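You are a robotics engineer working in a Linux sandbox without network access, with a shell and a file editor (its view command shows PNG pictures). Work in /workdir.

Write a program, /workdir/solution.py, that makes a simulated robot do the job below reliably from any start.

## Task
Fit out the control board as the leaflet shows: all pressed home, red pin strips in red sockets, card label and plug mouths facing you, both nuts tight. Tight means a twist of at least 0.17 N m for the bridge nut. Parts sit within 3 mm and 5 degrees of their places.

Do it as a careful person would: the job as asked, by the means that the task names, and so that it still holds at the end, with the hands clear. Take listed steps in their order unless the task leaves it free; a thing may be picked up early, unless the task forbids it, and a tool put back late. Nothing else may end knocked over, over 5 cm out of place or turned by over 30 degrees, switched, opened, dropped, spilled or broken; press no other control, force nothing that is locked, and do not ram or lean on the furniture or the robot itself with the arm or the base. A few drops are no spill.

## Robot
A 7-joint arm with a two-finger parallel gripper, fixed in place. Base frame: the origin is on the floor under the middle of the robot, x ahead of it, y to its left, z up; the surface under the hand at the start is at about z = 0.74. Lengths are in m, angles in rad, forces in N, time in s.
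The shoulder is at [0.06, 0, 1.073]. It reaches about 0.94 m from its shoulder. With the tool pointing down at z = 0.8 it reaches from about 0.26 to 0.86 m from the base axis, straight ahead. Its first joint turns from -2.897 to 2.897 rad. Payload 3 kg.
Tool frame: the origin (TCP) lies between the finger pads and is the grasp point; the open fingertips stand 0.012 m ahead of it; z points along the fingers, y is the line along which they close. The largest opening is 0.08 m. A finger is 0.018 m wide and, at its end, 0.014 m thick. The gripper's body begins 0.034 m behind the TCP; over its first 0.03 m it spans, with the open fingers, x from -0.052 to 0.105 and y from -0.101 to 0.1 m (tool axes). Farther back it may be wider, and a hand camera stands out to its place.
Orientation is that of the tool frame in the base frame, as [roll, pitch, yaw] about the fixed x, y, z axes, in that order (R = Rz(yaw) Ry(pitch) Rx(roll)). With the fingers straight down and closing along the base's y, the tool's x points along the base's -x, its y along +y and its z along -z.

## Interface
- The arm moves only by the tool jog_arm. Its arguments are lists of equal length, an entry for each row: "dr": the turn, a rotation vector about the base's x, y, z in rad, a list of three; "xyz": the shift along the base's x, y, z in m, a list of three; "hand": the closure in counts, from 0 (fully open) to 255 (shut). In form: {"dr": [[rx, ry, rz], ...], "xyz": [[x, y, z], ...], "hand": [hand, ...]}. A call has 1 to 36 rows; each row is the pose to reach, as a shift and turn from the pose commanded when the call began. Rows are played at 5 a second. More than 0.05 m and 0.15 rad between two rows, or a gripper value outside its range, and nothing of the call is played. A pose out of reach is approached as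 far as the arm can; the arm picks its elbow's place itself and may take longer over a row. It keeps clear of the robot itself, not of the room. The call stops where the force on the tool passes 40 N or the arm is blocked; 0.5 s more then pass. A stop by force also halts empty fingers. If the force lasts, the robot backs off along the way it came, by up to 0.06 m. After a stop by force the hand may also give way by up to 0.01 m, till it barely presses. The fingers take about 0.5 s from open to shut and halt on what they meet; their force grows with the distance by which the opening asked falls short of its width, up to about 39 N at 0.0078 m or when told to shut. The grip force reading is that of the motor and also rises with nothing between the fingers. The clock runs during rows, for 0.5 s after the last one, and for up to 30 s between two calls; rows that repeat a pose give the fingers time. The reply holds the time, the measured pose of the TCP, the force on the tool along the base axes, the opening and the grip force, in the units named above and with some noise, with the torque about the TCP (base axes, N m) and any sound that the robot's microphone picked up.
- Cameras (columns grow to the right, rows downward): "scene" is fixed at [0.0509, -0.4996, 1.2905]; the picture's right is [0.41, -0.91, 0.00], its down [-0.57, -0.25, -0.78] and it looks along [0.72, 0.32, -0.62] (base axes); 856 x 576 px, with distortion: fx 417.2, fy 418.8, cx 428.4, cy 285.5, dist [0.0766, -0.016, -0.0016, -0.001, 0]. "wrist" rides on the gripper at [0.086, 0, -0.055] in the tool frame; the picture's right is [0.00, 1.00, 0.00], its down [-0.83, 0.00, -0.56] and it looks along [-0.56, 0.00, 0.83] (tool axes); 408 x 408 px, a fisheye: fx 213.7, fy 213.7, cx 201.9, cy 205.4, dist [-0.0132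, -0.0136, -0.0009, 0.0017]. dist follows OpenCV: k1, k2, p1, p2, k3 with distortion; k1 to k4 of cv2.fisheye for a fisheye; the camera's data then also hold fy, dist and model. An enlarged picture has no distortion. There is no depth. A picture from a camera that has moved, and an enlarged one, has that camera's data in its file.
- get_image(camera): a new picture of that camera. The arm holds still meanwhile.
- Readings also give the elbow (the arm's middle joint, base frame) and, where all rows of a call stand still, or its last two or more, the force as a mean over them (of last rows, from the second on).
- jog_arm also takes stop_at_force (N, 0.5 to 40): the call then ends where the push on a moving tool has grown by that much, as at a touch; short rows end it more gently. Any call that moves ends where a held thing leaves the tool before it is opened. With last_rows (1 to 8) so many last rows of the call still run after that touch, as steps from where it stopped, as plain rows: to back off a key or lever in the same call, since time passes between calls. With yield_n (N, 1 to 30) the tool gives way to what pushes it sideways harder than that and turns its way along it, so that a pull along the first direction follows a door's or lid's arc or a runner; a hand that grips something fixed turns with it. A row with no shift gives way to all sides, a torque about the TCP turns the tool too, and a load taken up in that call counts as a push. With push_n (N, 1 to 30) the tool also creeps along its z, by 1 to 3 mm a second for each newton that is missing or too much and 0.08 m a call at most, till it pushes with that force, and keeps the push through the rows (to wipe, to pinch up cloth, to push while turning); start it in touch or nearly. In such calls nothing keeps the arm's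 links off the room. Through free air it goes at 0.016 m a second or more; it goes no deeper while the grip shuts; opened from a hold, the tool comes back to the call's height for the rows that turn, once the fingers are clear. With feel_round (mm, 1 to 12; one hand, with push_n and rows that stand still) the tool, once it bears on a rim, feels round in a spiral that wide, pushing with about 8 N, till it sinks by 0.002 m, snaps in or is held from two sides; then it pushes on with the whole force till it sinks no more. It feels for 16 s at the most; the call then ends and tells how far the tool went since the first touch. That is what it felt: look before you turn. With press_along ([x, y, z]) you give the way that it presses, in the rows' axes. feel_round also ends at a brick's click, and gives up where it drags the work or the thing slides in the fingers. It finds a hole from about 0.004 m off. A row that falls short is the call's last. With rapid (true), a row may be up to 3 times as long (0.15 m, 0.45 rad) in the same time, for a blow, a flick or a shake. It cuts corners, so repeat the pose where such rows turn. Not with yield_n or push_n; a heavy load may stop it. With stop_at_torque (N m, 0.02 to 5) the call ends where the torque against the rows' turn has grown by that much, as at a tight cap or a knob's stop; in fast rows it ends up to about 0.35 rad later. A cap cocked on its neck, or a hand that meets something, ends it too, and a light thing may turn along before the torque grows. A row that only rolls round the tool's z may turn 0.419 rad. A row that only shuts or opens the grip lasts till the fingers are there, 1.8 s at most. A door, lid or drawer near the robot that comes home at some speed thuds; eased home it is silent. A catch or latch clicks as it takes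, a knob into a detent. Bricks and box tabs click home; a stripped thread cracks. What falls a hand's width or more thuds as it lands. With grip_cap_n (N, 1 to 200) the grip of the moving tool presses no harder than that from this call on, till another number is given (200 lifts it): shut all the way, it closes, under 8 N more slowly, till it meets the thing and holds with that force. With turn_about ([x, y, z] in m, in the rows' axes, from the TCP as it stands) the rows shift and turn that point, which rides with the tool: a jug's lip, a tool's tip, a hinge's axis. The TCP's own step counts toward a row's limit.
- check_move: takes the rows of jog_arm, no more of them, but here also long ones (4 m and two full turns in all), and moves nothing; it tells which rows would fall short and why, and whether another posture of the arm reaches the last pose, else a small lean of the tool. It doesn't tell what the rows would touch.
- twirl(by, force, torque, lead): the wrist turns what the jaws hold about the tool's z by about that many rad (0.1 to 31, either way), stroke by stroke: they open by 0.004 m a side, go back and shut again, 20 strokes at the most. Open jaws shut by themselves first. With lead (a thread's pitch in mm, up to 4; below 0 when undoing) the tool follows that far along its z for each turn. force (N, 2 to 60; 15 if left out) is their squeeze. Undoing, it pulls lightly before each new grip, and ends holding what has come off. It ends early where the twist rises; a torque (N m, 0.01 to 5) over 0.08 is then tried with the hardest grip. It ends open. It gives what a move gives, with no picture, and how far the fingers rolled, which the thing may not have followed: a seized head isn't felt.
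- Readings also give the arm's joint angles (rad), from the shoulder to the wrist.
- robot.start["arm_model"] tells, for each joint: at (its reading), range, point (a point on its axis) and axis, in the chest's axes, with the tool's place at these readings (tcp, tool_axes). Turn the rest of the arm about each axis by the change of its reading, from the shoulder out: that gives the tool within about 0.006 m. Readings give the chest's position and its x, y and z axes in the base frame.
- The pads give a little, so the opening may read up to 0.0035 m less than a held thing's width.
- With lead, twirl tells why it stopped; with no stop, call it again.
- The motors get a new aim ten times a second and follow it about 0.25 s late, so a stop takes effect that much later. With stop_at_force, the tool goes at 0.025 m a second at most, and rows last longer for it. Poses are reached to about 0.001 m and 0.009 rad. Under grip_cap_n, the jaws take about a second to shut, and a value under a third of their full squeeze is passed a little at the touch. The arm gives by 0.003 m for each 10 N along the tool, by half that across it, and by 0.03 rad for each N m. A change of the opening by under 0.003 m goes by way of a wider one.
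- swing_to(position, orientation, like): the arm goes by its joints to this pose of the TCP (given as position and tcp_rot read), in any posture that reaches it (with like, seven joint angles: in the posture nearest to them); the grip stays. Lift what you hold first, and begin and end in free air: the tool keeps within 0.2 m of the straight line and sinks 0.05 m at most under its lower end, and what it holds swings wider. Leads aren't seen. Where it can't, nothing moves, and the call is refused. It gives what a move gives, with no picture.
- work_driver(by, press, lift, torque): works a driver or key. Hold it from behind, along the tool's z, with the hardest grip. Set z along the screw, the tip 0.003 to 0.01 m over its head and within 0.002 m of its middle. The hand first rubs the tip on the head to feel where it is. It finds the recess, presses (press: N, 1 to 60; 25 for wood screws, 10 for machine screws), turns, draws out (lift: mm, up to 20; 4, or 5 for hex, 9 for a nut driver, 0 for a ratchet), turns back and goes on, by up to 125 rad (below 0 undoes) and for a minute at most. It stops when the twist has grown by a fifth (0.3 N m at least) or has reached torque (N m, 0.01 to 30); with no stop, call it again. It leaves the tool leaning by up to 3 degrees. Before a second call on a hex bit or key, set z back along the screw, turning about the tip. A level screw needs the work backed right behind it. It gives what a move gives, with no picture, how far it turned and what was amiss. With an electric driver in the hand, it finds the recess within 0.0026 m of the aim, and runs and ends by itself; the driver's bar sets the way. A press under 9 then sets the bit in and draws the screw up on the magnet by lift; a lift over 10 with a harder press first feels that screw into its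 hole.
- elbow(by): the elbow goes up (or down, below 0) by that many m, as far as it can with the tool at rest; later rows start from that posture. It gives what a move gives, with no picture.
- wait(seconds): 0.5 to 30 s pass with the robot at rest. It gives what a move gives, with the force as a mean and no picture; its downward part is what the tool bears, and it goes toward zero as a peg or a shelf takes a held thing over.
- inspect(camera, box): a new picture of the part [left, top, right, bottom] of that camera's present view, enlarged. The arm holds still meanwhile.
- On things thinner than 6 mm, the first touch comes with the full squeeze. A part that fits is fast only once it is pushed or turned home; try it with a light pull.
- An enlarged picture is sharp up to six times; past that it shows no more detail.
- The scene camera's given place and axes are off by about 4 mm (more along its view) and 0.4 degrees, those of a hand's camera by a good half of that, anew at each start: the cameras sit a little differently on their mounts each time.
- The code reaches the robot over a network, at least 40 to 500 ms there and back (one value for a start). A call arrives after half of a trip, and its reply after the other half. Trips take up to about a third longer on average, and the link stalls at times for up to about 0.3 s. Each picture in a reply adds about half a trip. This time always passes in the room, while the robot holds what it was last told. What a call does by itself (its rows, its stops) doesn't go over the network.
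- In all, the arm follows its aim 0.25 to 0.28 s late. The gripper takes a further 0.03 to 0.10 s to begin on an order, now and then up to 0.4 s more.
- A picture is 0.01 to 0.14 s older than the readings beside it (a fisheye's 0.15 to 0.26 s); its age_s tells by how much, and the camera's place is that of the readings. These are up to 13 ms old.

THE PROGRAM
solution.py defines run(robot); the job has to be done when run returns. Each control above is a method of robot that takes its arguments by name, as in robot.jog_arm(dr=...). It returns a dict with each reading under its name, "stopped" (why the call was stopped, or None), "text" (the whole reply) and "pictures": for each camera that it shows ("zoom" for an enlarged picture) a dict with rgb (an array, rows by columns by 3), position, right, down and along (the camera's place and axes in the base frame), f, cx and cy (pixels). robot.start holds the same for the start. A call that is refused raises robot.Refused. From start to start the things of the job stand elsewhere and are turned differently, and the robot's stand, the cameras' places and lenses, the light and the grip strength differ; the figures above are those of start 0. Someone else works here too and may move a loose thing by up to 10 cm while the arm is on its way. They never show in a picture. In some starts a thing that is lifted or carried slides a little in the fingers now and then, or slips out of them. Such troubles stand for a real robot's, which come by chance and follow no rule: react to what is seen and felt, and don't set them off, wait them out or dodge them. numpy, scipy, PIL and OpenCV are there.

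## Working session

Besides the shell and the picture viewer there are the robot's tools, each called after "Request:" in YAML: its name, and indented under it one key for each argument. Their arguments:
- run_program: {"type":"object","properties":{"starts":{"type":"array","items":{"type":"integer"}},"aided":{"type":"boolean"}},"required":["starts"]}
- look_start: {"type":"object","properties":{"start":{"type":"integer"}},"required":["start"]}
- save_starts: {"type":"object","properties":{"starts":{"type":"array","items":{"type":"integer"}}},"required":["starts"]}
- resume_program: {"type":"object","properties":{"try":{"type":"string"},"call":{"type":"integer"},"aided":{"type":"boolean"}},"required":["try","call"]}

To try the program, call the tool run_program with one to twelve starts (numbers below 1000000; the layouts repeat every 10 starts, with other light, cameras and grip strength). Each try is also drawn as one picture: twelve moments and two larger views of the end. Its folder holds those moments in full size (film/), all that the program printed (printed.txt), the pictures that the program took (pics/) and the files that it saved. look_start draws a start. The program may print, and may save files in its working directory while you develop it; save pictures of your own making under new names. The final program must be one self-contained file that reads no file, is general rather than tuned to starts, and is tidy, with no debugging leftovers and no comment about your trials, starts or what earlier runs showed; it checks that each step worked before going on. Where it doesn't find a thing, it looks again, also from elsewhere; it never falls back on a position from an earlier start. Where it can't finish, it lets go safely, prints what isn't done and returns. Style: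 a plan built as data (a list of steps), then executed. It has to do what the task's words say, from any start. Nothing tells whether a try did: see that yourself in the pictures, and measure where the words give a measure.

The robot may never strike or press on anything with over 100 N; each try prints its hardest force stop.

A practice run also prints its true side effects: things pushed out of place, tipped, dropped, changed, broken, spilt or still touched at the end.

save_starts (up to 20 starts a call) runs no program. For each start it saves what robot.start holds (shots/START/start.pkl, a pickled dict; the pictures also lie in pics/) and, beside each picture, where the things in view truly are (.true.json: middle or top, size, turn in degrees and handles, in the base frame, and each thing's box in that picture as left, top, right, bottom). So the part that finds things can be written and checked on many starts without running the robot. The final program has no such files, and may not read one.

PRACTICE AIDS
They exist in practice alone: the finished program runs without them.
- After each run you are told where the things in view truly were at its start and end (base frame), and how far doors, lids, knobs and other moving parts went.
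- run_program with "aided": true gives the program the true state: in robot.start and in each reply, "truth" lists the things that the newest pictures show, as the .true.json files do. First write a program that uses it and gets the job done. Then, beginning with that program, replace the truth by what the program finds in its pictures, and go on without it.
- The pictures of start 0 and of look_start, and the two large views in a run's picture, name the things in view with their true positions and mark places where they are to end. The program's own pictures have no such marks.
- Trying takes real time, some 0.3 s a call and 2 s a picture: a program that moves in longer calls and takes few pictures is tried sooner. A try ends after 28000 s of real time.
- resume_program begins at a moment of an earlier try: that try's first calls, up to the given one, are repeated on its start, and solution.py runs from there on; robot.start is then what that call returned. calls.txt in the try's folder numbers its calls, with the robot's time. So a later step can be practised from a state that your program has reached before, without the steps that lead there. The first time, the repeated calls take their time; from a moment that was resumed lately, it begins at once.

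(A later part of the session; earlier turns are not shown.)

View /tmp/a.png

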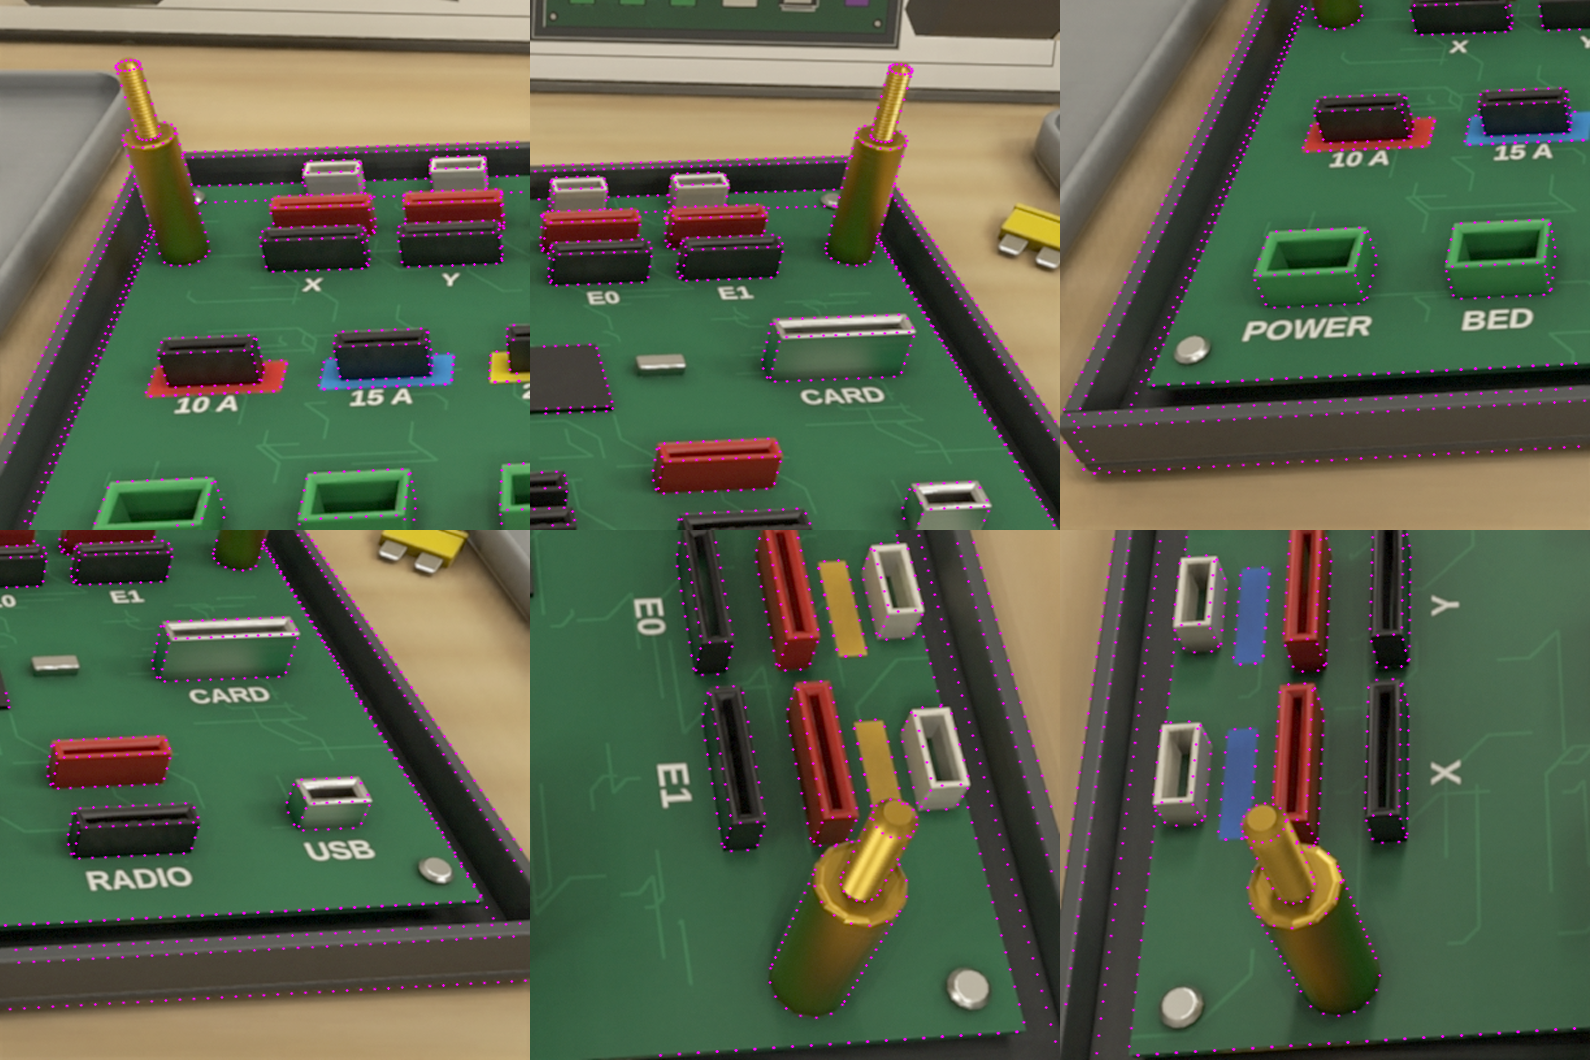

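```bash
cd /workdir && ls -la . src runs && cat src/10_geometry.py src/30_view.py
```

```text
.:
total 88
drwxr-xr-x  7 agent agent 4096 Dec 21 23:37 .
drwxr-xr-x 22 root  root  4096 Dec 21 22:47 ..
-rw-r--r--  1 agent agent 3329 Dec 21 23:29 ba.py
-rw-r--r--  1 agent agent 3344 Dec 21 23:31 ba7.py
-rw-r--r--  1 agent agent  176 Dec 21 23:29 cal0.npy
-rw-r--r--  1 agent agent  184 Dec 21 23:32 cal0f.npy
-rw-r--r--  1 agent agent 3360 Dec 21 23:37 dims.py
-rw-r--r--  1 agent agent  184 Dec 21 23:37 err0.npy
-rw-r--r--  1 agent agent 1811 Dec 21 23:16 kin.py
-rw-r--r--  1 agent agent 5241 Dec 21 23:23 lib0.py
-rw-r--r--  1 agent agent 1280 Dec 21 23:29 meas.py
-rw-r--r--  1 agent agent  740 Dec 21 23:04 mont.py
drwxr-xr-x  2 agent agent 4096 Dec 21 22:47 pics
drwxr-xr-x 20 agent agent 4096 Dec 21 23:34 runs
drwxr-xr-x 12 agent agent 4096 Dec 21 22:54 shots
-rw-r--r--  1 agent agent 8352 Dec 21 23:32 solution.py
drwxr-xr-x  2 agent agent 4096 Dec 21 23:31 src
drwxr-xr-x  3 agent agent 4096 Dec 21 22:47 start0

runs:
total 80
drwxr-xr-x 20 agent agent 4096 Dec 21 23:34 .
drwxr-xr-x  7 agent agent 4096 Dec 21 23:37 ..
drwxr-xr-x  4 agent agent 4096 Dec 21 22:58 002_start0
drwxr-xr-x  4 agent agent 4096 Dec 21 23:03 003_start0
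drwxr-xr-x  4 agent agent 4096 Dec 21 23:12 004_start0
drwxr-xr-x  4 agent agent 4096 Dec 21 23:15 005_start0
drwxr-xr-x  4 agent agent 4096 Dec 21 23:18 006_start0
drwxr-xr-x  4 agent agent 4096 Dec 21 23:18 006_start4
drwxr-xr-x  4 agent agent 4096 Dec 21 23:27 007_start0
drwxr-xr-x  4 agent agent 4096 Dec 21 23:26 007_start2
drwxr-xr-x  4 agent agent 4096 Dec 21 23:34 008_start0
drwxr-xr-x  4 agent agent 4096 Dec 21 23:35 008_start1
drwxr-xr-x  4 agent agent 4096 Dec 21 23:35 008_start2
drwxr-xr-x  4 agent agent 4096 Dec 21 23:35 008_start3
drwxr-xr-x  4 agent agent 4096 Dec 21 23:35 008_start4
drwxr-xr-x  4 agent agent 4096 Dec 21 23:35 008_start5
drwxr-xr-x  4 agent agent 4096 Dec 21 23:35 008_start6
drwxr-xr-x  4 agent agent 4096 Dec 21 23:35 008_start7
drwxr-xr-x  4 agent agent 4096 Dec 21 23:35 008_start8
drwxr-xr-x  4 agent agent 4096 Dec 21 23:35 008_start9

src:
total 24
drwxr-xr-x 2 agent agent 4096 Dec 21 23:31 .
drwxr-xr-x 7 agent agent 4096 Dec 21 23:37 ..
-rw-r--r-- 1 agent agent 7105 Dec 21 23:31 10_geometry.py
-rw-r--r-- 1 agent agent 4336 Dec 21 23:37 30_view.py
import itertools
from dataclasses import dataclass, field

import cv2
import numpy as np
from scipy.spatial.transform import Rotation

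MM = 0.001
UP = np.array([0.0, 0.0, 1.0])


# ---------------------------------------------------------------- rigid motions

def pose(R=None, p=(0, 0, 0)):
    T = np.eye(4)
    T[:3, 3] = p
    if R is not None:
        T[:3, :3] = R
    return T


def turn(axis, degrees):
    return Rotation.from_euler(axis, degrees, degrees=True).as_matrix()


def inverse(T):
    return pose(T[:3, :3].T, -T[:3, :3].T @ T[:3, 3])


def apply(T, points):
    return np.asarray(points) @ T[:3, :3].T + T[:3, 3]


def shifted(T, by):
    return pose(T[:3, :3], T[:3, 3] + by)


def unit(v):
    return v / (np.linalg.norm(v, axis=-1, keepdims=True) + 1e-12)


def rotvec(R):
    return Rotation.from_matrix(R).as_rotvec()


def rotmat(v):
    return Rotation.from_rotvec(v).as_matrix()


def degrees_between(a, b):
    return np.degrees(np.arccos(np.clip(unit(a) @ unit(b), -1, 1)))


def heading(v):
    return np.degrees(np.arctan2(v[1], v[0]))


def levelled(T):
    """The same pose with its z axis set upright by the least turn."""
    axis = np.cross(T[:3, 2], UP)
    return pose(rotmat(unit(axis) * np.radians(degrees_between(T[:3, 2], UP))) @ T[:3, :3], T[:3, 3])


# ---------------------------------------------------------------- shapes

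@dataclass
class Solid:
    """A box or an upright cylinder; flat ones are prints."""
    colour: str
    lo: np.ndarray
    hi: np.ndarray
    bevel: float = 0.0
    round: bool = False


def box(colour, x, y, wide, deep, z0, z1, bevel=0.0):
    return Solid(colour, np.array([x - wide / 2, y - deep / 2, z0]) * MM,
                 np.array([x + wide / 2, y + deep / 2, z1]) * MM, bevel * MM)


def disc(colour, x, y, diameter, z0, z1):
    solid = box(colour, x, y, diameter, diameter, z0, z1)
    solid.round = True
    return solid


def spaced(a, b, step):
    n = max(1, round((b - a) / step))
    return a + (np.arange(n) + 0.5) * (b - a) / n


def box_edges(solid, step):
    """Rows of: point on the bevel's axis, tangent, and the normals of the two faces that meet there."""
    lo, hi, eye = solid.lo + solid.bevel, solid.hi - solid.bevel, np.eye(3)
    for a in range(3):
        b, c = (a + 1) % 3, (a + 2) % 3
        if hi[a] - lo[a] < 0.9 * MM:
            continue
        for sb, sc, t in itertools.product((-1, 1), (-1, 1), spaced(lo[a], hi[a], step)):
            p = np.where(eye[b] * sb + eye[c] * sc > 0, hi, lo)
            p[a] = t
            yield p, eye[a], eye[b] * sb, eye[c] * sc


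def disc_edges(solid, step):
    middle, radius = (solid.lo + solid.hi) / 2, (solid.hi[0] - solid.lo[0]) / 2
    n = int(np.clip(2 * np.pi * radius / step, 16, 48))
    ring = lambda k: np.array([np.cos(2 * np.pi * k / n), np.sin(2 * np.pi * k / n), 0])
    for k in range(n):
        rim = middle * [1, 1, 0] + radius * ring(k)
        yield rim + UP * solid.hi[2], np.cross(UP, ring(k)), ring(k), UP
        if solid.hi[2] - solid.lo[2] > 0.9 * MM:
            yield rim + UP * solid.lo[2], np.cross(UP, ring(k)), ring(k), -UP
            for z in spaced(solid.lo[2], solid.hi[2], step):
                yield rim + UP * z, UP, ring(k - 0.5), ring(k + 0.5)


def surface(solid, step):
    """Rows of: point on the surface, normal."""
    middle, half = (solid.lo + solid.hi) / 2, (solid.hi - solid.lo) / 2
    for a, side in itertools.product(range(3), (-1, 1)):
        b, c = (a + 1) % 3, (a + 2) % 3
        if min(half[b], half[c]) < 0.5 * MM:
            continue
        for u, v in itertools.product(spaced(-half[b], half[b], step), spaced(-half[c], half[c], step)):
            d, normal = np.zeros(3), np.eye(3)[a] * side
            d[[a, b, c]] = side * half[a], u, v
            if solid.round and a < 2:
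                normal = unit(d * [1, 1, 0])
                d = normal * half[0] + UP * d[2]
            if not solid.round or np.hypot(d[0], d[1]) <= half[0] * 1.001:
                yield middle + d, normal


def blocked(points, eye, lo, hi):
    """Which points are hidden from the eye by one of the boxes lo..hi."""
    if not len(points):
        return np.zeros(0, bool)
    ray = eye - points
    rate = (1 / np.where(np.abs(ray) < 1e-9, 1e-9, ray)).astype(np.float32)
    start = points.astype(np.float32)
    enter, leave = np.zeros((len(points), len(lo)), np.float32), np.ones((len(points), len(lo)), np.float32)
    for k in range(3):
        a = (lo[:, k].astype(np.float32) - start[:, k, None]) * rate[:, k, None]
        b = (hi[:, k].astype(np.float32) - start[:, k, None]) * rate[:, k, None]
        enter, leave = np.maximum(enter, np.minimum(a, b)), np.minimum(leave, np.maximum(a, b))
    return (enter < leave).any(axis=1)


class Shape:
    """Solids in one frame, with sample points on their edges and faces."""

    def __init__(self, solids, step=1.5 * MM):
        self.solids = solids
        self.lo, self.hi = np.array([s.lo for s in solids]), np.array([s.hi for s in solids])
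        self.middle = (self.lo.min(0) + self.hi.max(0)) / 2
        self.size = self.hi.max(0) - self.lo.min(0)
        inset = np.array([np.r_[(s.hi - s.lo)[:2] * 0.146, 0] if s.round else np.full(3, 0.3 * s.bevel) for s in solids])
        thick = ((self.hi - self.lo) > 0.5 * MM).all(axis=1)
        self.core = (self.lo + inset + 0.05 * MM)[thick], (self.hi - inset - 0.05 * MM)[thick]
        edges = [list((disc_edges if s.round else box_edges)(s, step)) for s in solids]
        self.edge_solid = np.repeat(np.arange(len(solids)), [len(e) for e in edges])
        self.edge, self.tangent, self.normal_a, self.normal_b = np.array(sum(edges, [])).transpose(1, 0, 2)
        self.bevel = np.array([s.bevel for s in solids])[self.edge_solid, None]
        self.smooth = (self.normal_a * self.normal_b).sum(1) > 0.5
        faces = [list(surface(s, 1.3 * step)) for s in solids]
        self.skin_colour = np.repeat([s.colour for s in solids], [len(f) for f in faces])
        self.skin, self.skin_normal = np.array(sum(faces, [])).transpose(1, 0, 2)
        self.corners = np.array([c for s in solids for c in itertools.product(*zip(s.lo, s.hi))])

    def edges_seen(self, eye, among=True):
        """Indices and places of the edge samples that show from the eye (given in the shape's frame)."""
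        ray = eye - self.edge
        a, b = (self.normal_a * ray).sum(1) > 0, (self.normal_b * ray).sum(1) > 0
        index = np.flatnonzero(np.where(self.smooth, a != b, a | b) & among)
        crease = unit(self.normal_a[index] + self.normal_b[index])
        side = unit(np.cross(self.tangent[index], ray[index]))
        side *= np.sign((side * crease).sum(1))[:, None]
        points = self.edge[index] + self.bevel[index] * np.where((a != b)[index, None], side, crease)
        clear = ~blocked(points, eye, *self.core)
        return index[clear], points[clear]

    def skin_seen(self, eye):
        index = np.flatnonzero((self.skin_normal * unit(eye - self.skin)).sum(1) > 0.2)
        return index[~blocked(self.skin[index] + 0.1 * MM * self.skin_normal[index], eye, *self.core)]


# ---------------------------------------------------------------- pictures and fitting

class View:
    """An undistorted picture with its camera's pose and the boxes that stand in front of it."""

    def __init__(self, picture, error, screens=()):
        self.rgb, self.screens = picture["rgb"], list(screens)
        axes = Rotation.from_matrix(np.stack([picture[k] for k in ("right", "down", "along")], 1)).as_matrix()
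        self.given = pose(axes, picture["position"]), picture["f"]
        self.centre = np.array([picture["cx"], picture["cy"]])
        self.soft = cv2.GaussianBlur(np.log(self.rgb.astype(np.float32) + 25), (0, 0), 0.8)
        self.correct(error)

    def correct(self, error):
        """Apply the camera's mounting error: turn (3), shift (3) and share of the focal length."""
        self.camera = self.given[0] @ pose(rotmat(error[:3]), error[3:6])
        self.f = self.given[1] * (1 + error[6])

    @property
    def eye(self):
        return self.camera[:3, 3]

    def pixels(self, points):
        q = (points - self.eye) @ self.camera[:3, :3]
        return q[..., :2] / np.maximum(q[..., 2:], 1e-3) * self.f + self.centre

    def rays(self, pixels):
        flat = (np.asarray(pixels, float) - self.centre) / self.f
        return unit(np.concatenate([flat, np.ones_like(flat[..., :1])], -1) @ self.camera[:3, :3].T)

    def on_plane(self, pixels, z):
        ray = self.rays(pixels)
        return self.eye + ray * ((z - self.eye[2]) / np.minimum(ray[..., 2:], -1e-3))

    def inside(self, points, border=3):
        uv = self.pixels(points)
        return ((uv > border) & (uv < np.array(self.rgb.shape[1::-1]) - 1 - border)).all(-1)

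    def shows(self, points):
        seen = self.inside(points)
        for T, lo, hi in self.screens:
            back = inverse(T)
            seen[seen] = ~blocked(apply(back, points[seen]), apply(back, self.eye), lo, hi)
        return seen

    def edge_offsets(self, uv, normal, spread):
        """How far along its normal the nearest clear edge lies from each pixel, and how clear it is."""
        t = np.linspace(-2.5 * spread, 2.5 * spread, 21)
        at = (uv[:, None] + t[:, None] * normal[:, None]).astype(np.float32)
        half = 0.6 * normal[:, None].astype(np.float32)
        step = np.linalg.norm(sample(self.soft, at + half) - sample(self.soft, at - half), axis=2)
        top = step.max(1, keepdims=True)
        weight = (step / (top + 1e-6)) ** 2 * step / (step + 0.15) * np.exp(-0.5 * (t / spread) ** 2)
        offset = weight @ t / (weight.sum(1) + 1e-9)
        return 1.3 * offset, top[:, 0] ** 2 / (top[:, 0] ** 2 + 0.06 ** 2)


def sample(image, at):
    at = np.asarray(at, np.float32)
    return cv2.remap(image, at[..., 0], at[..., 1], cv2.INTER_LINEAR, borderMode=cv2.BORDER_REPLICATE)


def outline(shape, T, view):
    """Visible edge samples: indices, world points, pixels, picture normals, pixels moved per metre."""
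    index, local = shape.edges_seen(apply(inverse(T), view.eye), view.inside(apply(T, shape.edge)))
    points = apply(T, local)
    seen = view.shows(points)
    index, points = index[seen], points[seen]
    uv = view.pixels(points)
    along = unit(view.pixels(points + 1e-4 * shape.tangent[index] @ T[:3, :3].T) - uv)
    normal = along[:, ::-1] * [-1, 1]
    depth = (points - view.eye) @ view.camera[:3, 2]
    lean = -(normal * (uv - view.centre)).sum(1) / view.f
    return index, points, uv, normal, np.c_[normal, lean] @ view.camera[:3, :3].T * (view.f / depth)[:, None]


def edge_terms(shape, T, view, spread):
    """Linearised edge errors: indices, points, pixels per metre, offsets and robust weights."""
    index, points, uv, normal, rate = outline(shape, T, view)
    if not len(index):
        return index, points, rate, np.zeros(0), np.zeros(0)
    offset, clear = view.edge_offsets(uv, normal, spread)
    return index, points, rate, offset, clear / (1 + (offset / (1.2 * spread)) ** 2)


def moved(T, about, step):
    R = rotmat(step[:3])
    return pose(R @ T[:3, :3], about + R @ (T[:3, 3] - about) + step[3:6])


def error_rates(view, points, rate):
    """How the edge offsets change with the camera's seven mounting errors."""
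    q, a = (points - view.eye) @ view.camera[:3, :3], rate @ view.camera[:3, :3]
    return np.c_[-np.cross(q, a), -a, (a * q)[:, :2].sum(1)]
```

```bash
cd /workdir && cat dims.py kin.py lib0.py mont.py
```

```text
exec(open('/workdir/src/10_geometry.py').read()); exec(open('/workdir/src/30_view.py').read())
import ba, glob, json, pickle
c0=np.load('/workdir/err0.npy')
def fingers(w):
    lo=[];hi=[]
    for s in (-1,1):
        for y0,y1,z0,z1,x in((0,14,-6,12,9.5),(8,28,-36,-6,11)):
            ys=sorted([s*(w/2+y0*MM),s*(w/2+y1*MM)]); lo.append([-x*MM,ys[0],z0*MM]); hi.append([x*MM,ys[1],z1*MM])
    return np.array(lo),np.array(hi)
def view(n,c=c0):
    try: d=ba.load(n)
    except FileNotFoundError:
        d=json.load(open(n+'.json')); d={k:np.array(v) if isinstance(v,list) else v for k,v in d.items()}; d['rgb']=cv2.imread(n+'.png')[:,:,::-1].copy(); d['A']=Rotation.from_matrix(np.stack([d['right'],d['down'],d['along']],1)).as_matrix()
    sc=[(pose(d['tcp'][1],d['tcp'][0]),*fingers(d['opening']))] if 'tcp' in d else []
    v=View(d,c,sc); v.d=d; return v
def fitpose(sh,T,V,spreads=(8,8,6,6,4,4,3,2,2,1.5,1.5),free=(2,3,4)):
    free=list(free)
    for s in spreads:
        H=np.zeros((6,6));g=np.zeros(6); c=apply(T,sh.middle)
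        for v in V:
            i,P,a,o,w=edge_terms(sh,T,v,s); J=np.c_[np.cross(P-c,a),a]; H+=J.T@(J*w[:,None]); g+=J.T@(w*o)
        st=np.zeros(6); st[free]=np.linalg.solve(H[np.ix_(free,free)]+1e-6*np.eye(len(free)),g[free]); T=moved(T,c,st)
    return T
def fitdims(make,p,sets,spreads=(4,3,3,2,2,1.5,1.5,1.2,1.2),fixed=(),step=1.5*MM,cal=None):
    """sets: list of [T,views,free]"""
    p=dict(p); names=[k for k in p if k not in fixed]
    for s in spreads:
        sh=Shape(make(**p),step); D=[]
        u=(sh.edge-sh.lo[sh.edge_solid])/(sh.hi-sh.lo+1e-12)[sh.edge_solid]
        u=np.where(u<0.02,0,np.where(u>0.98,1,u))
        for k in names:
            S=make(**{**p,k:p[k]+1}); dl=np.array([x.lo for x in S])-sh.lo; dh=np.array([x.hi for x in S])-sh.hi
            D.append(dl[sh.edge_solid]*(1-u)+dh[sh.edge_solid]*u)
        D=np.array(D); n=len(names); N=n+6*len(sets)+7; H=np.eye(N)*1e-6; H[:n,:n]+=np.eye(n)*20; g=np.zeros(N)
        for m,(T,V,free) in enumerate(sets):
            c=apply(T,sh.middle)
            for v in V:
                i,P,a,o,w=edge_terms(sh,T,v,s); J=np.zeros((len(i),N)); J[:,:n]=np.einsum('kij,ij->ik',D[:,i],a@T[:3,:3])
                J[:,n+6*m+np.array(free)]=np.c_[np.cross(P-c,a),a][:,list(free)]
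                if cal is not None: J[:,-7:]=error_rates(v,P,a)
                H+=J.T@(J*w[:,None]); g+=J.T@(w*o)
        st=np.linalg.solve(H,g)
        for k,d in zip(names,st): p[k]+=d
        if cal is not None:
            cal+=st[-7:]; [v.correct(cal) for S in sets for v in S[1]]
        for m,S in enumerate(sets): S[0]=moved(S[0],apply(S[0],sh.middle),st[n+6*m:n+6*m+6])
    print({k:round(float(v),2) for k,v in p.items()})
    for T,_,_ in sets: print(np.round(T[:3,3],4),np.round(Rotation.from_matrix(T[:3,:3]).as_euler('xyz',degrees=True),2))
    return p,Shape(make(**p),step)
def overlay(sh,T,v,k=1.0,g=0.65):
    im=cv2.resize((255*(v.rgb/255.)**g).astype(np.uint8),None,fx=k,fy=k,interpolation=cv2.INTER_CUBIC)
    for u in outline(sh,T,v)[2]: cv2.circle(im,tuple(np.round(((u+0.5)*k-0.5)*16).astype(int)),12,(255,0,255),-1,cv2.LINE_AA,4)
    return im[::-1,::-1]
def tile(ims,cols,name):
    ims=list(ims)
    while len(ims)%cols: ims.append(ims[0]*0)
    cv2.imwrite(name,np.vstack([np.hstack(ims[i:i+cols]) for i in range(0,len(ims),cols)])[:,:,::-1])
import numpy as np
from scipy.spatial.transform import Rotation as Rot
def skew(v): return np.array([[0,-v[2],v[1]],[v[2],0,-v[0]],[-v[1],v[0],0]])
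class Kin:
    def __init__(s,start):
        m=start['arm_model']; c=np.array(start['chest position'])
        s.q0=np.array(m['at']); s.lo,s.hi=np.array(m['range']).T
        s.pt=np.array(m['point'])+c; s.ax=np.array(m['axis']); s.ax/=np.linalg.norm(s.ax,axis=1,keepdims=True)
        s.K=np.array([skew(a) for a in s.ax]); s.K2=s.K@s.K
        s.p0=np.array(m['tcp'])+c; s.R0=Rot.from_matrix(np.array(m['tool_axes']).T).as_matrix()
    def fk(s,q):
        d=q-s.q0; Rs=np.eye(3)+np.sin(d)[:,None,None]*s.K+(1-np.cos(d))[:,None,None]*s.K2
        R=np.eye(3); t=np.zeros(3); pts=np.empty((7,3)); axs=np.empty((7,3))
        for i in range(7):
            pts[i]=R@s.pt[i]+t; axs[i]=R@s.ax[i]
            R=R@Rs[i]; t=pts[i]-R@s.pt[i]
        return R@s.p0+t,R@s.R0,pts,axs
    def ik(s,p,R,q,rest=None,margin=0.12,it=60):
        q=np.array(q,float); lo,hi=s.lo+margin,s.hi-margin
        W=np.array([1,1,1,.25,.25,.25])
        for k in range(it):
            pp,RR,pts,axs=s.fk(q)
            e=np.r_[p-pp,Rot.from_matrix(R@RR.T).as_rotvec()]*W
            J=np.vstack([np.cross(axs,pp-pts).T,axs.T])*W[:,None]
            pull=np.zeros(7) if rest is None or k>it-12 else 0.3*np.array([0,0,1,0,.15,0,0])*(rest-q)
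            free=np.ones(7)
            for _ in range(3):
                Jf=J*free
                dq=pull*free+Jf.T@np.linalg.solve(Jf@Jf.T+1e-4*np.eye(6),e-Jf@pull)
                out=((q<=lo)&(dq<0))|((q>=hi)&(dq>0))
                if not out.any(): break
                free[out]=0
            dq*=min(1,0.4/(np.abs(dq).max()+1e-9)); q=np.clip(q+dq,lo,hi)
            if np.abs(dq).max()<2e-4: break
        return q,np.linalg.norm(e)
import numpy as np, cv2, pickle, time
from scipy.spatial.transform import Rotation as Rot
from PIL import Image
def Rdown(yaw=0,pitch=0,roll=0):
    return (Rot.from_euler('z',yaw,degrees=True)*Rot.from_euler('y',pitch,degrees=True)*Rot.from_euler('x',roll,degrees=True)*Rot.from_euler('xyz',[np.pi,0,np.pi])).as_matrix()
def proj(pic,P):
    P=np.atleast_2d(P)-pic['position']
    c=np.stack([P@pic['right'],P@pic['down'],P@pic['along']],1)
    if pic.get('model')=='fisheye':
        r=np.hypot(c[:,0],c[:,1]); th=np.arctan2(r,c[:,2]); k=pic['dist']
        td=th*(1+k[0]*th**2+k[1]*th**4+k[2]*th**6+k[3]*th**8)
        return np.stack([pic['cx']+pic['f']*td*c[:,0]/(r+1e-12),pic['cy']+pic['fy']*td*c[:,1]/(r+1e-12)],1)
    x=c[:,:2]/c[:,2:]
    if 'dist' in pic:
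        r2=(x**2).sum(1,keepdims=True); k=pic['dist']; x=x*(1+k[0]*r2+k[1]*r2**2)
    return x*pic['f']+[pic['cx'],pic['cy']]
class X:
    def __init__(s,robot):
        s.r=robot; s.w=robot.start['pictures']['wrist']; s.sc=robot.start['pictures']['scene']; s.last=robot.start; s.hand=0
        R=Rot.from_euler('xyz',robot.start['tcp_rot']).as_matrix()
        s.cp=R.T@(s.w['position']-np.array(robot.start['position']))
        s.cR=R.T@np.stack([s.w['right'],s.w['down'],s.w['along']],1)
        s.yaw=s.pitch=0; s.log=[]
    @property
    def p(s): return np.array(s.last['position'])
    @property
    def R(s): return Rot.from_euler('xyz',s.last['tcp_rot']).as_matrix()
    def jog(s,xyz,dr=None,**k):
        xyz=np.atleast_2d(xyz); dr=np.zeros_like(xyz) if dr is None else np.atleast_2d(dr)
        s.last=s.r.jog_arm(xyz=xyz.tolist(),dr=dr.tolist(),hand=[s.hand]*len(xyz),**k)
        if s.last['stopped']: print('STOP',s.last['stopped'])
        return s.last
    def go(s,p,yaw=None,pitch=None,step=0.04,**k):
        yaw=s.yaw if yaw is None else yaw; pitch=s.pitch if pitch is None else pitch
        d=np.array(p)-s.p
        n=int(max(1,np.ceil(np.linalg.norm(d)/step),np.ceil(np.hypot(yaw-s.yaw,pitch-s.pitch)/7.5)))
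        R0=s.R
        t=np.arange(1,n+1)/n
        dr=[Rot.from_matrix(Rdown(s.yaw+(yaw-s.yaw)*a,s.pitch+(pitch-s.pitch)*a)@R0.T).as_rotvec() for a in t]
        if n>20:
            s.go(s.p+d/2,(yaw+s.yaw)/2,(pitch+s.pitch)/2,step,**k); return s.go(p,yaw,pitch,step,**k)
        s.jog(t[:,None]*d,dr,**k); s.yaw=yaw; s.pitch=pitch
        return s.last
    def hop(s,p,yaw,pitch,z=0.88):
        if s.p[2]<z-0.005: s.go([*s.p[:2],z])
        s.go([p[0],p[1],max(z,p[2])],yaw,pitch)
        if p[2]<z: s.go(p)
    def camto(s,target,dist,yaw,pitch):
        R=Rdown(yaw,pitch)
        c=np.array(target)-dist*(R@s.cR[:,2]); return s.hop(c-R@s.cp,yaw,pitch)
    def zoom(s,P,half,name=None,cam='wrist'):
        A=s.R@s.cR
        pic=dict(s.w,position=s.p+s.R@s.cp,right=A[:,0],down=A[:,1],along=A[:,2]) if cam=='wrist' else s.sc
        u,v=proj(pic,P)[0]; H,W=pic['rgb'].shape[:2]
        r=s.r.inspect(camera=cam,box=[float(max(0,u-half)),float(max(0,v-half)),float(min(W,u+half)),float(min(H,v+half))])
        return s.keep(r,'zoom',name)
    def shot(s,name):
        return s.keep(s.r.get_image(camera='wrist'),'wrist',name)
    def keep(s,r,key,name):
        z=dict(r['pictures'][key]); z['truth']=r.get('truth'); z['tcp']=(s.p,s.R); z['opening']=s.last['opening']; z['q']=s.last['joint angles']
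        if name:
            Image.fromarray(z['rgb']).save(name+'.png'); pickle.dump({k:v for k,v in z.items() if k!='rgb'},open(name+'.pkl','wb'))
        return z
class Y(X):
    def __init__(s,robot):
        X.__init__(s,robot); s.K=Kin(robot.start)
    def solve(s,p,R):
        best=None; az=np.arctan2(p[1],p[0]-0.06); q0=np.array(s.last['joint angles'])
        yaw=np.arctan2(-R[1,0],-R[0,0]); q7=(az-yaw+3.93)%(2*np.pi)-3.93
        for seed in ([az,0.4,0,2.0,0,0.8,np.clip(q7,-3.5,1.9)],q0,[az,0.4,0,2.0,1,0.8,np.clip(q7-1,-3.5,1.9)],[az,0.4,0,2.0,-1,0.8,np.clip(q7+1,-3.5,1.9)]):
            q,e=s.K.ik(p,R,seed,np.zeros(7),margin=0.08)
            c=e*1000+abs(q[2])+0.3*abs(q[4])
            if best is None or c<best[0]: best=(c,q,e)
            if c<0.6: break
        return best[1],best[2]
    def line(s,p,R=None,step=0.04,**k):
        d=np.array(p)-s.p; rv=np.zeros(3) if R is None else Rot.from_matrix(R@s.R.T).as_rotvec()
        n=int(max(1,np.ceil(np.linalg.norm(d)/step),np.ceil(np.linalg.norm(rv)/0.14)))
        t=np.arange(1,n+1)[:,None]/n
        return s.jog(t*d,t*rv,**k)
    def reach(s,p,R,z=0.89):
        p=np.array(p,float)
        if s.p[2]<z-0.005: s.line([*s.p[:2],z])
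        h=np.array([p[0],p[1],max(z,p[2])])
        q,e=s.solve(h,R)
        t=s.last['clock']
        s.swq(q,h,R)
        if e>0.001 or s.last['stopped']: print('swing',round(e,4),np.round(q,2),s.last['stopped'])
        if p[2]<z: s.line(p)
    def camto(s,target,dist,R):
        c=np.array(target)-dist*(R@s.cR[:,2]); return s.reach(c-R@s.cp,R)
    def swq(s,q,h=None,R=None,depth=0):
        if h is None: h,R=s.K.fk(q)[:2]
        try: s.last=s.r.swing_to(position=h.tolist(),orientation=Rot.from_matrix(R).as_euler('xyz').tolist(),like=q.tolist())
        except s.r.Refused:
            if depth>2: raise
            print('split'); s.swq((q+np.array(s.last['joint angles']))/2,depth=depth+1); s.swq(q,h,R,depth+1)
import sys
from PIL import Image, ImageDraw
def mont(files,out,cols,rot=0,scale=1,label=True):
    ims=[Image.open(f).convert('RGB') for f in files]
    if rot: ims=[i.rotate(rot) for i in ims]
    if scale!=1: ims=[i.resize((int(i.width*scale),int(i.height*scale)),Image.LANCZOS) for i in ims]
    w=max(i.width for i in ims);h=max(i.height for i in ims)
    W=Image.new('RGB',(w*cols,h*((len(ims)+cols-1)//cols)))
    d=ImageDraw.Draw(W)
    for k,i in enumerate(ims):
        W.paste(i,((k%cols)*w,(k//cols)*h))
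        if label: d.text(((k%cols)*w+2,(k//cols)*h+2),files[k].split('/')[-1],fill=(255,255,0))
    W.save(out)
if __name__=='__main__':
    mont(sys.argv[5:],sys.argv[1],int(sys.argv[2]),int(sys.argv[3]),float(sys.argv[4]))
```

View /workdir/start0/pics/000_scene.png

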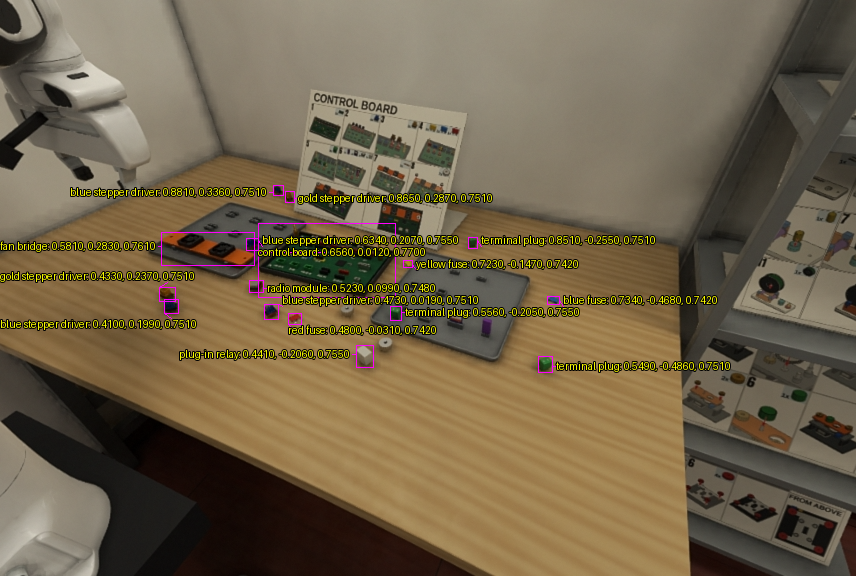

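```bash
cd /workdir && cat ba.py | head -30; ls runs/004_start0 runs/004_start0/pics runs/005_start0 runs/006_start0 runs/007_start0 | head -150; python3 mont.py /tmp/a.png 4 180 1 runs/004_start0/blue?.png runs/004_start0/gold?.png runs/004_start0/fuse?.png
```

```text
import numpy as np, cv2, pickle, glob, itertools
from scipy.spatial.transform import Rotation as Rot
from scipy.optimize import least_squares
def load(n):
    d=pickle.load(open(n+'.pkl','rb')); d['rgb']=cv2.imread(n+'.png')[:,:,::-1].copy(); d['A']=np.stack([d['right'],d['down'],d['along']],1); d['name']=n
    d['A']=Rot.from_matrix(d['A']).as_matrix(); return d
def cam(d,c):
    return d['position']+d['A']@c[:3], d['A']@Rot.from_rotvec(c[3:6]).as_matrix()
def pr(d,c,P):
    p,A=cam(d,c); q=(P-p)@A; return q[...,:2]/q[...,2:]*d['f']+[d['cx'],d['cy']]
def ortho(d,c,o,ex,ey,xs,ys):
    X,Y=np.meshgrid(xs,ys); P=o+X[...,None]*ex+Y[...,None]*ey; uv=pr(d,c,P).astype(np.float32)
    return cv2.remap(d['rgb'],uv[...,0],uv[...,1],cv2.INTER_CUBIC)
if __name__=='__main__':
    V=[load(f[:-4]) for f in sorted(glob.glob('runs/007_start0/B[0-9]*.pkl'))]
    c=np.zeros(6); z=0.749
    for it in range(3):
        xs=np.arange(-0.09,0.09,0.00025); ys=np.arange(-0.135,0.135,0.00025); o=np.array([0.656,0.012,z])
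        O=[cv2.cvtColor(ortho(d,c,o,np.array([1.,0,0]),np.array([0,1.,0]),xs,ys),cv2.COLOR_RGB2GRAY) for d in V]
        a=np.radians(4); ex=np.array([np.sin(a),-np.cos(a),0]); ey=np.array([np.cos(a),np.sin(a),0])
        # text labels on the pcb, found as bright flat patches in the top views
        pts=[]
        for i in range(6):
            m=cv2.erode((O[i]>0).astype(np.uint8),np.ones((45,45)))
            g=cv2.goodFeaturesToTrack(O[i],60,0.01,25,mask=m,blockSize=9)
            pts+=[(i,int(u),int(v)) for u,v in g[:,0]]
        obs=[];R=[26,8,4][it]
        for i,u,v in pts:
            T=O[i][v-14:v+15,u-14:u+15]; tr=[]
            if T.shape!=(29,29): continue
runs/004_start0:
blue0.png
blue1.png
blue2.png
blue3.png
calls.txt
film
film.png
fuse0.png
fuse1.png
fuse2.png
fuse3.png
gold0.png
gold1.png
gold2.png
gold3.png
pics
plug0.png
plug1.png
printed.txt
solution.py

runs/004_start0/pics:
000_scene.json
000_scene.png
000_wrist.json
000_wrist.png
002_zoom.json
002_zoom.png
005_zoom.json
005_zoom.png
007_zoom.json
007_zoom.png
010_zoom.json
010_zoom.png
012_zoom.json
012_zoom.png
015_zoom.json
015_zoom.png
017_zoom.json
017_zoom.png
020_zoom.json
020_zoom.png
023_zoom.json
023_zoom.png
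025_zoom.json
025_zoom.png
028_zoom.json
028_zoom.png
031_zoom.json
031_zoom.png
033_zoom.json
033_zoom.png
035_zoom.json
035_zoom.png

runs/005_start0:
calls.txt
film
film.png
pics
plug0.pkl
plug0.png
plug1.pkl
plug1.png
plug2.pkl
plug2.png
plug3.pkl
plug3.png
printed.txt
radio0.pkl
radio0.png
radio1.pkl
radio1.png
radio2.pkl
radio2.png
relay0.pkl
relay0.png
relay1.pkl
relay1.png
relay2.pkl
relay2.png
relay3.pkl
relay3.png
solution.py

runs/006_start0:
calls.txt
card0.pkl
card0.png
card1.pkl
card1.png
card2.pkl
card2.png
card3.pkl
card3.png
film
film.png
nut0.pkl
nut0.png
nut1.pkl
nut1.png
nut2.pkl
nut2.png
nut3.pkl
nut3.png
pics
printed.txt
solution.py
tr.pkl
tr.png
tray.pkl
tray.png
usb0.pkl
usb0.png
usb1.pkl
usb1.png
usb2.pkl
usb2.png
usb3.pkl
usb3.png

runs/007_start0:
B000.pkl
B000.png
B001.pkl
B001.png
B010.pkl
B010.png
B011.pkl
B011.png
B020.pkl
B020.png
B021.pkl
B021.png
B100.pkl
B100.png
B101.pkl
B101.png
B110.pkl
B110.png
B111.pkl
B111.png
B120.pkl
B120.png
B121.pkl
B121.png
B200.pkl
B200.png
B201.pkl
```

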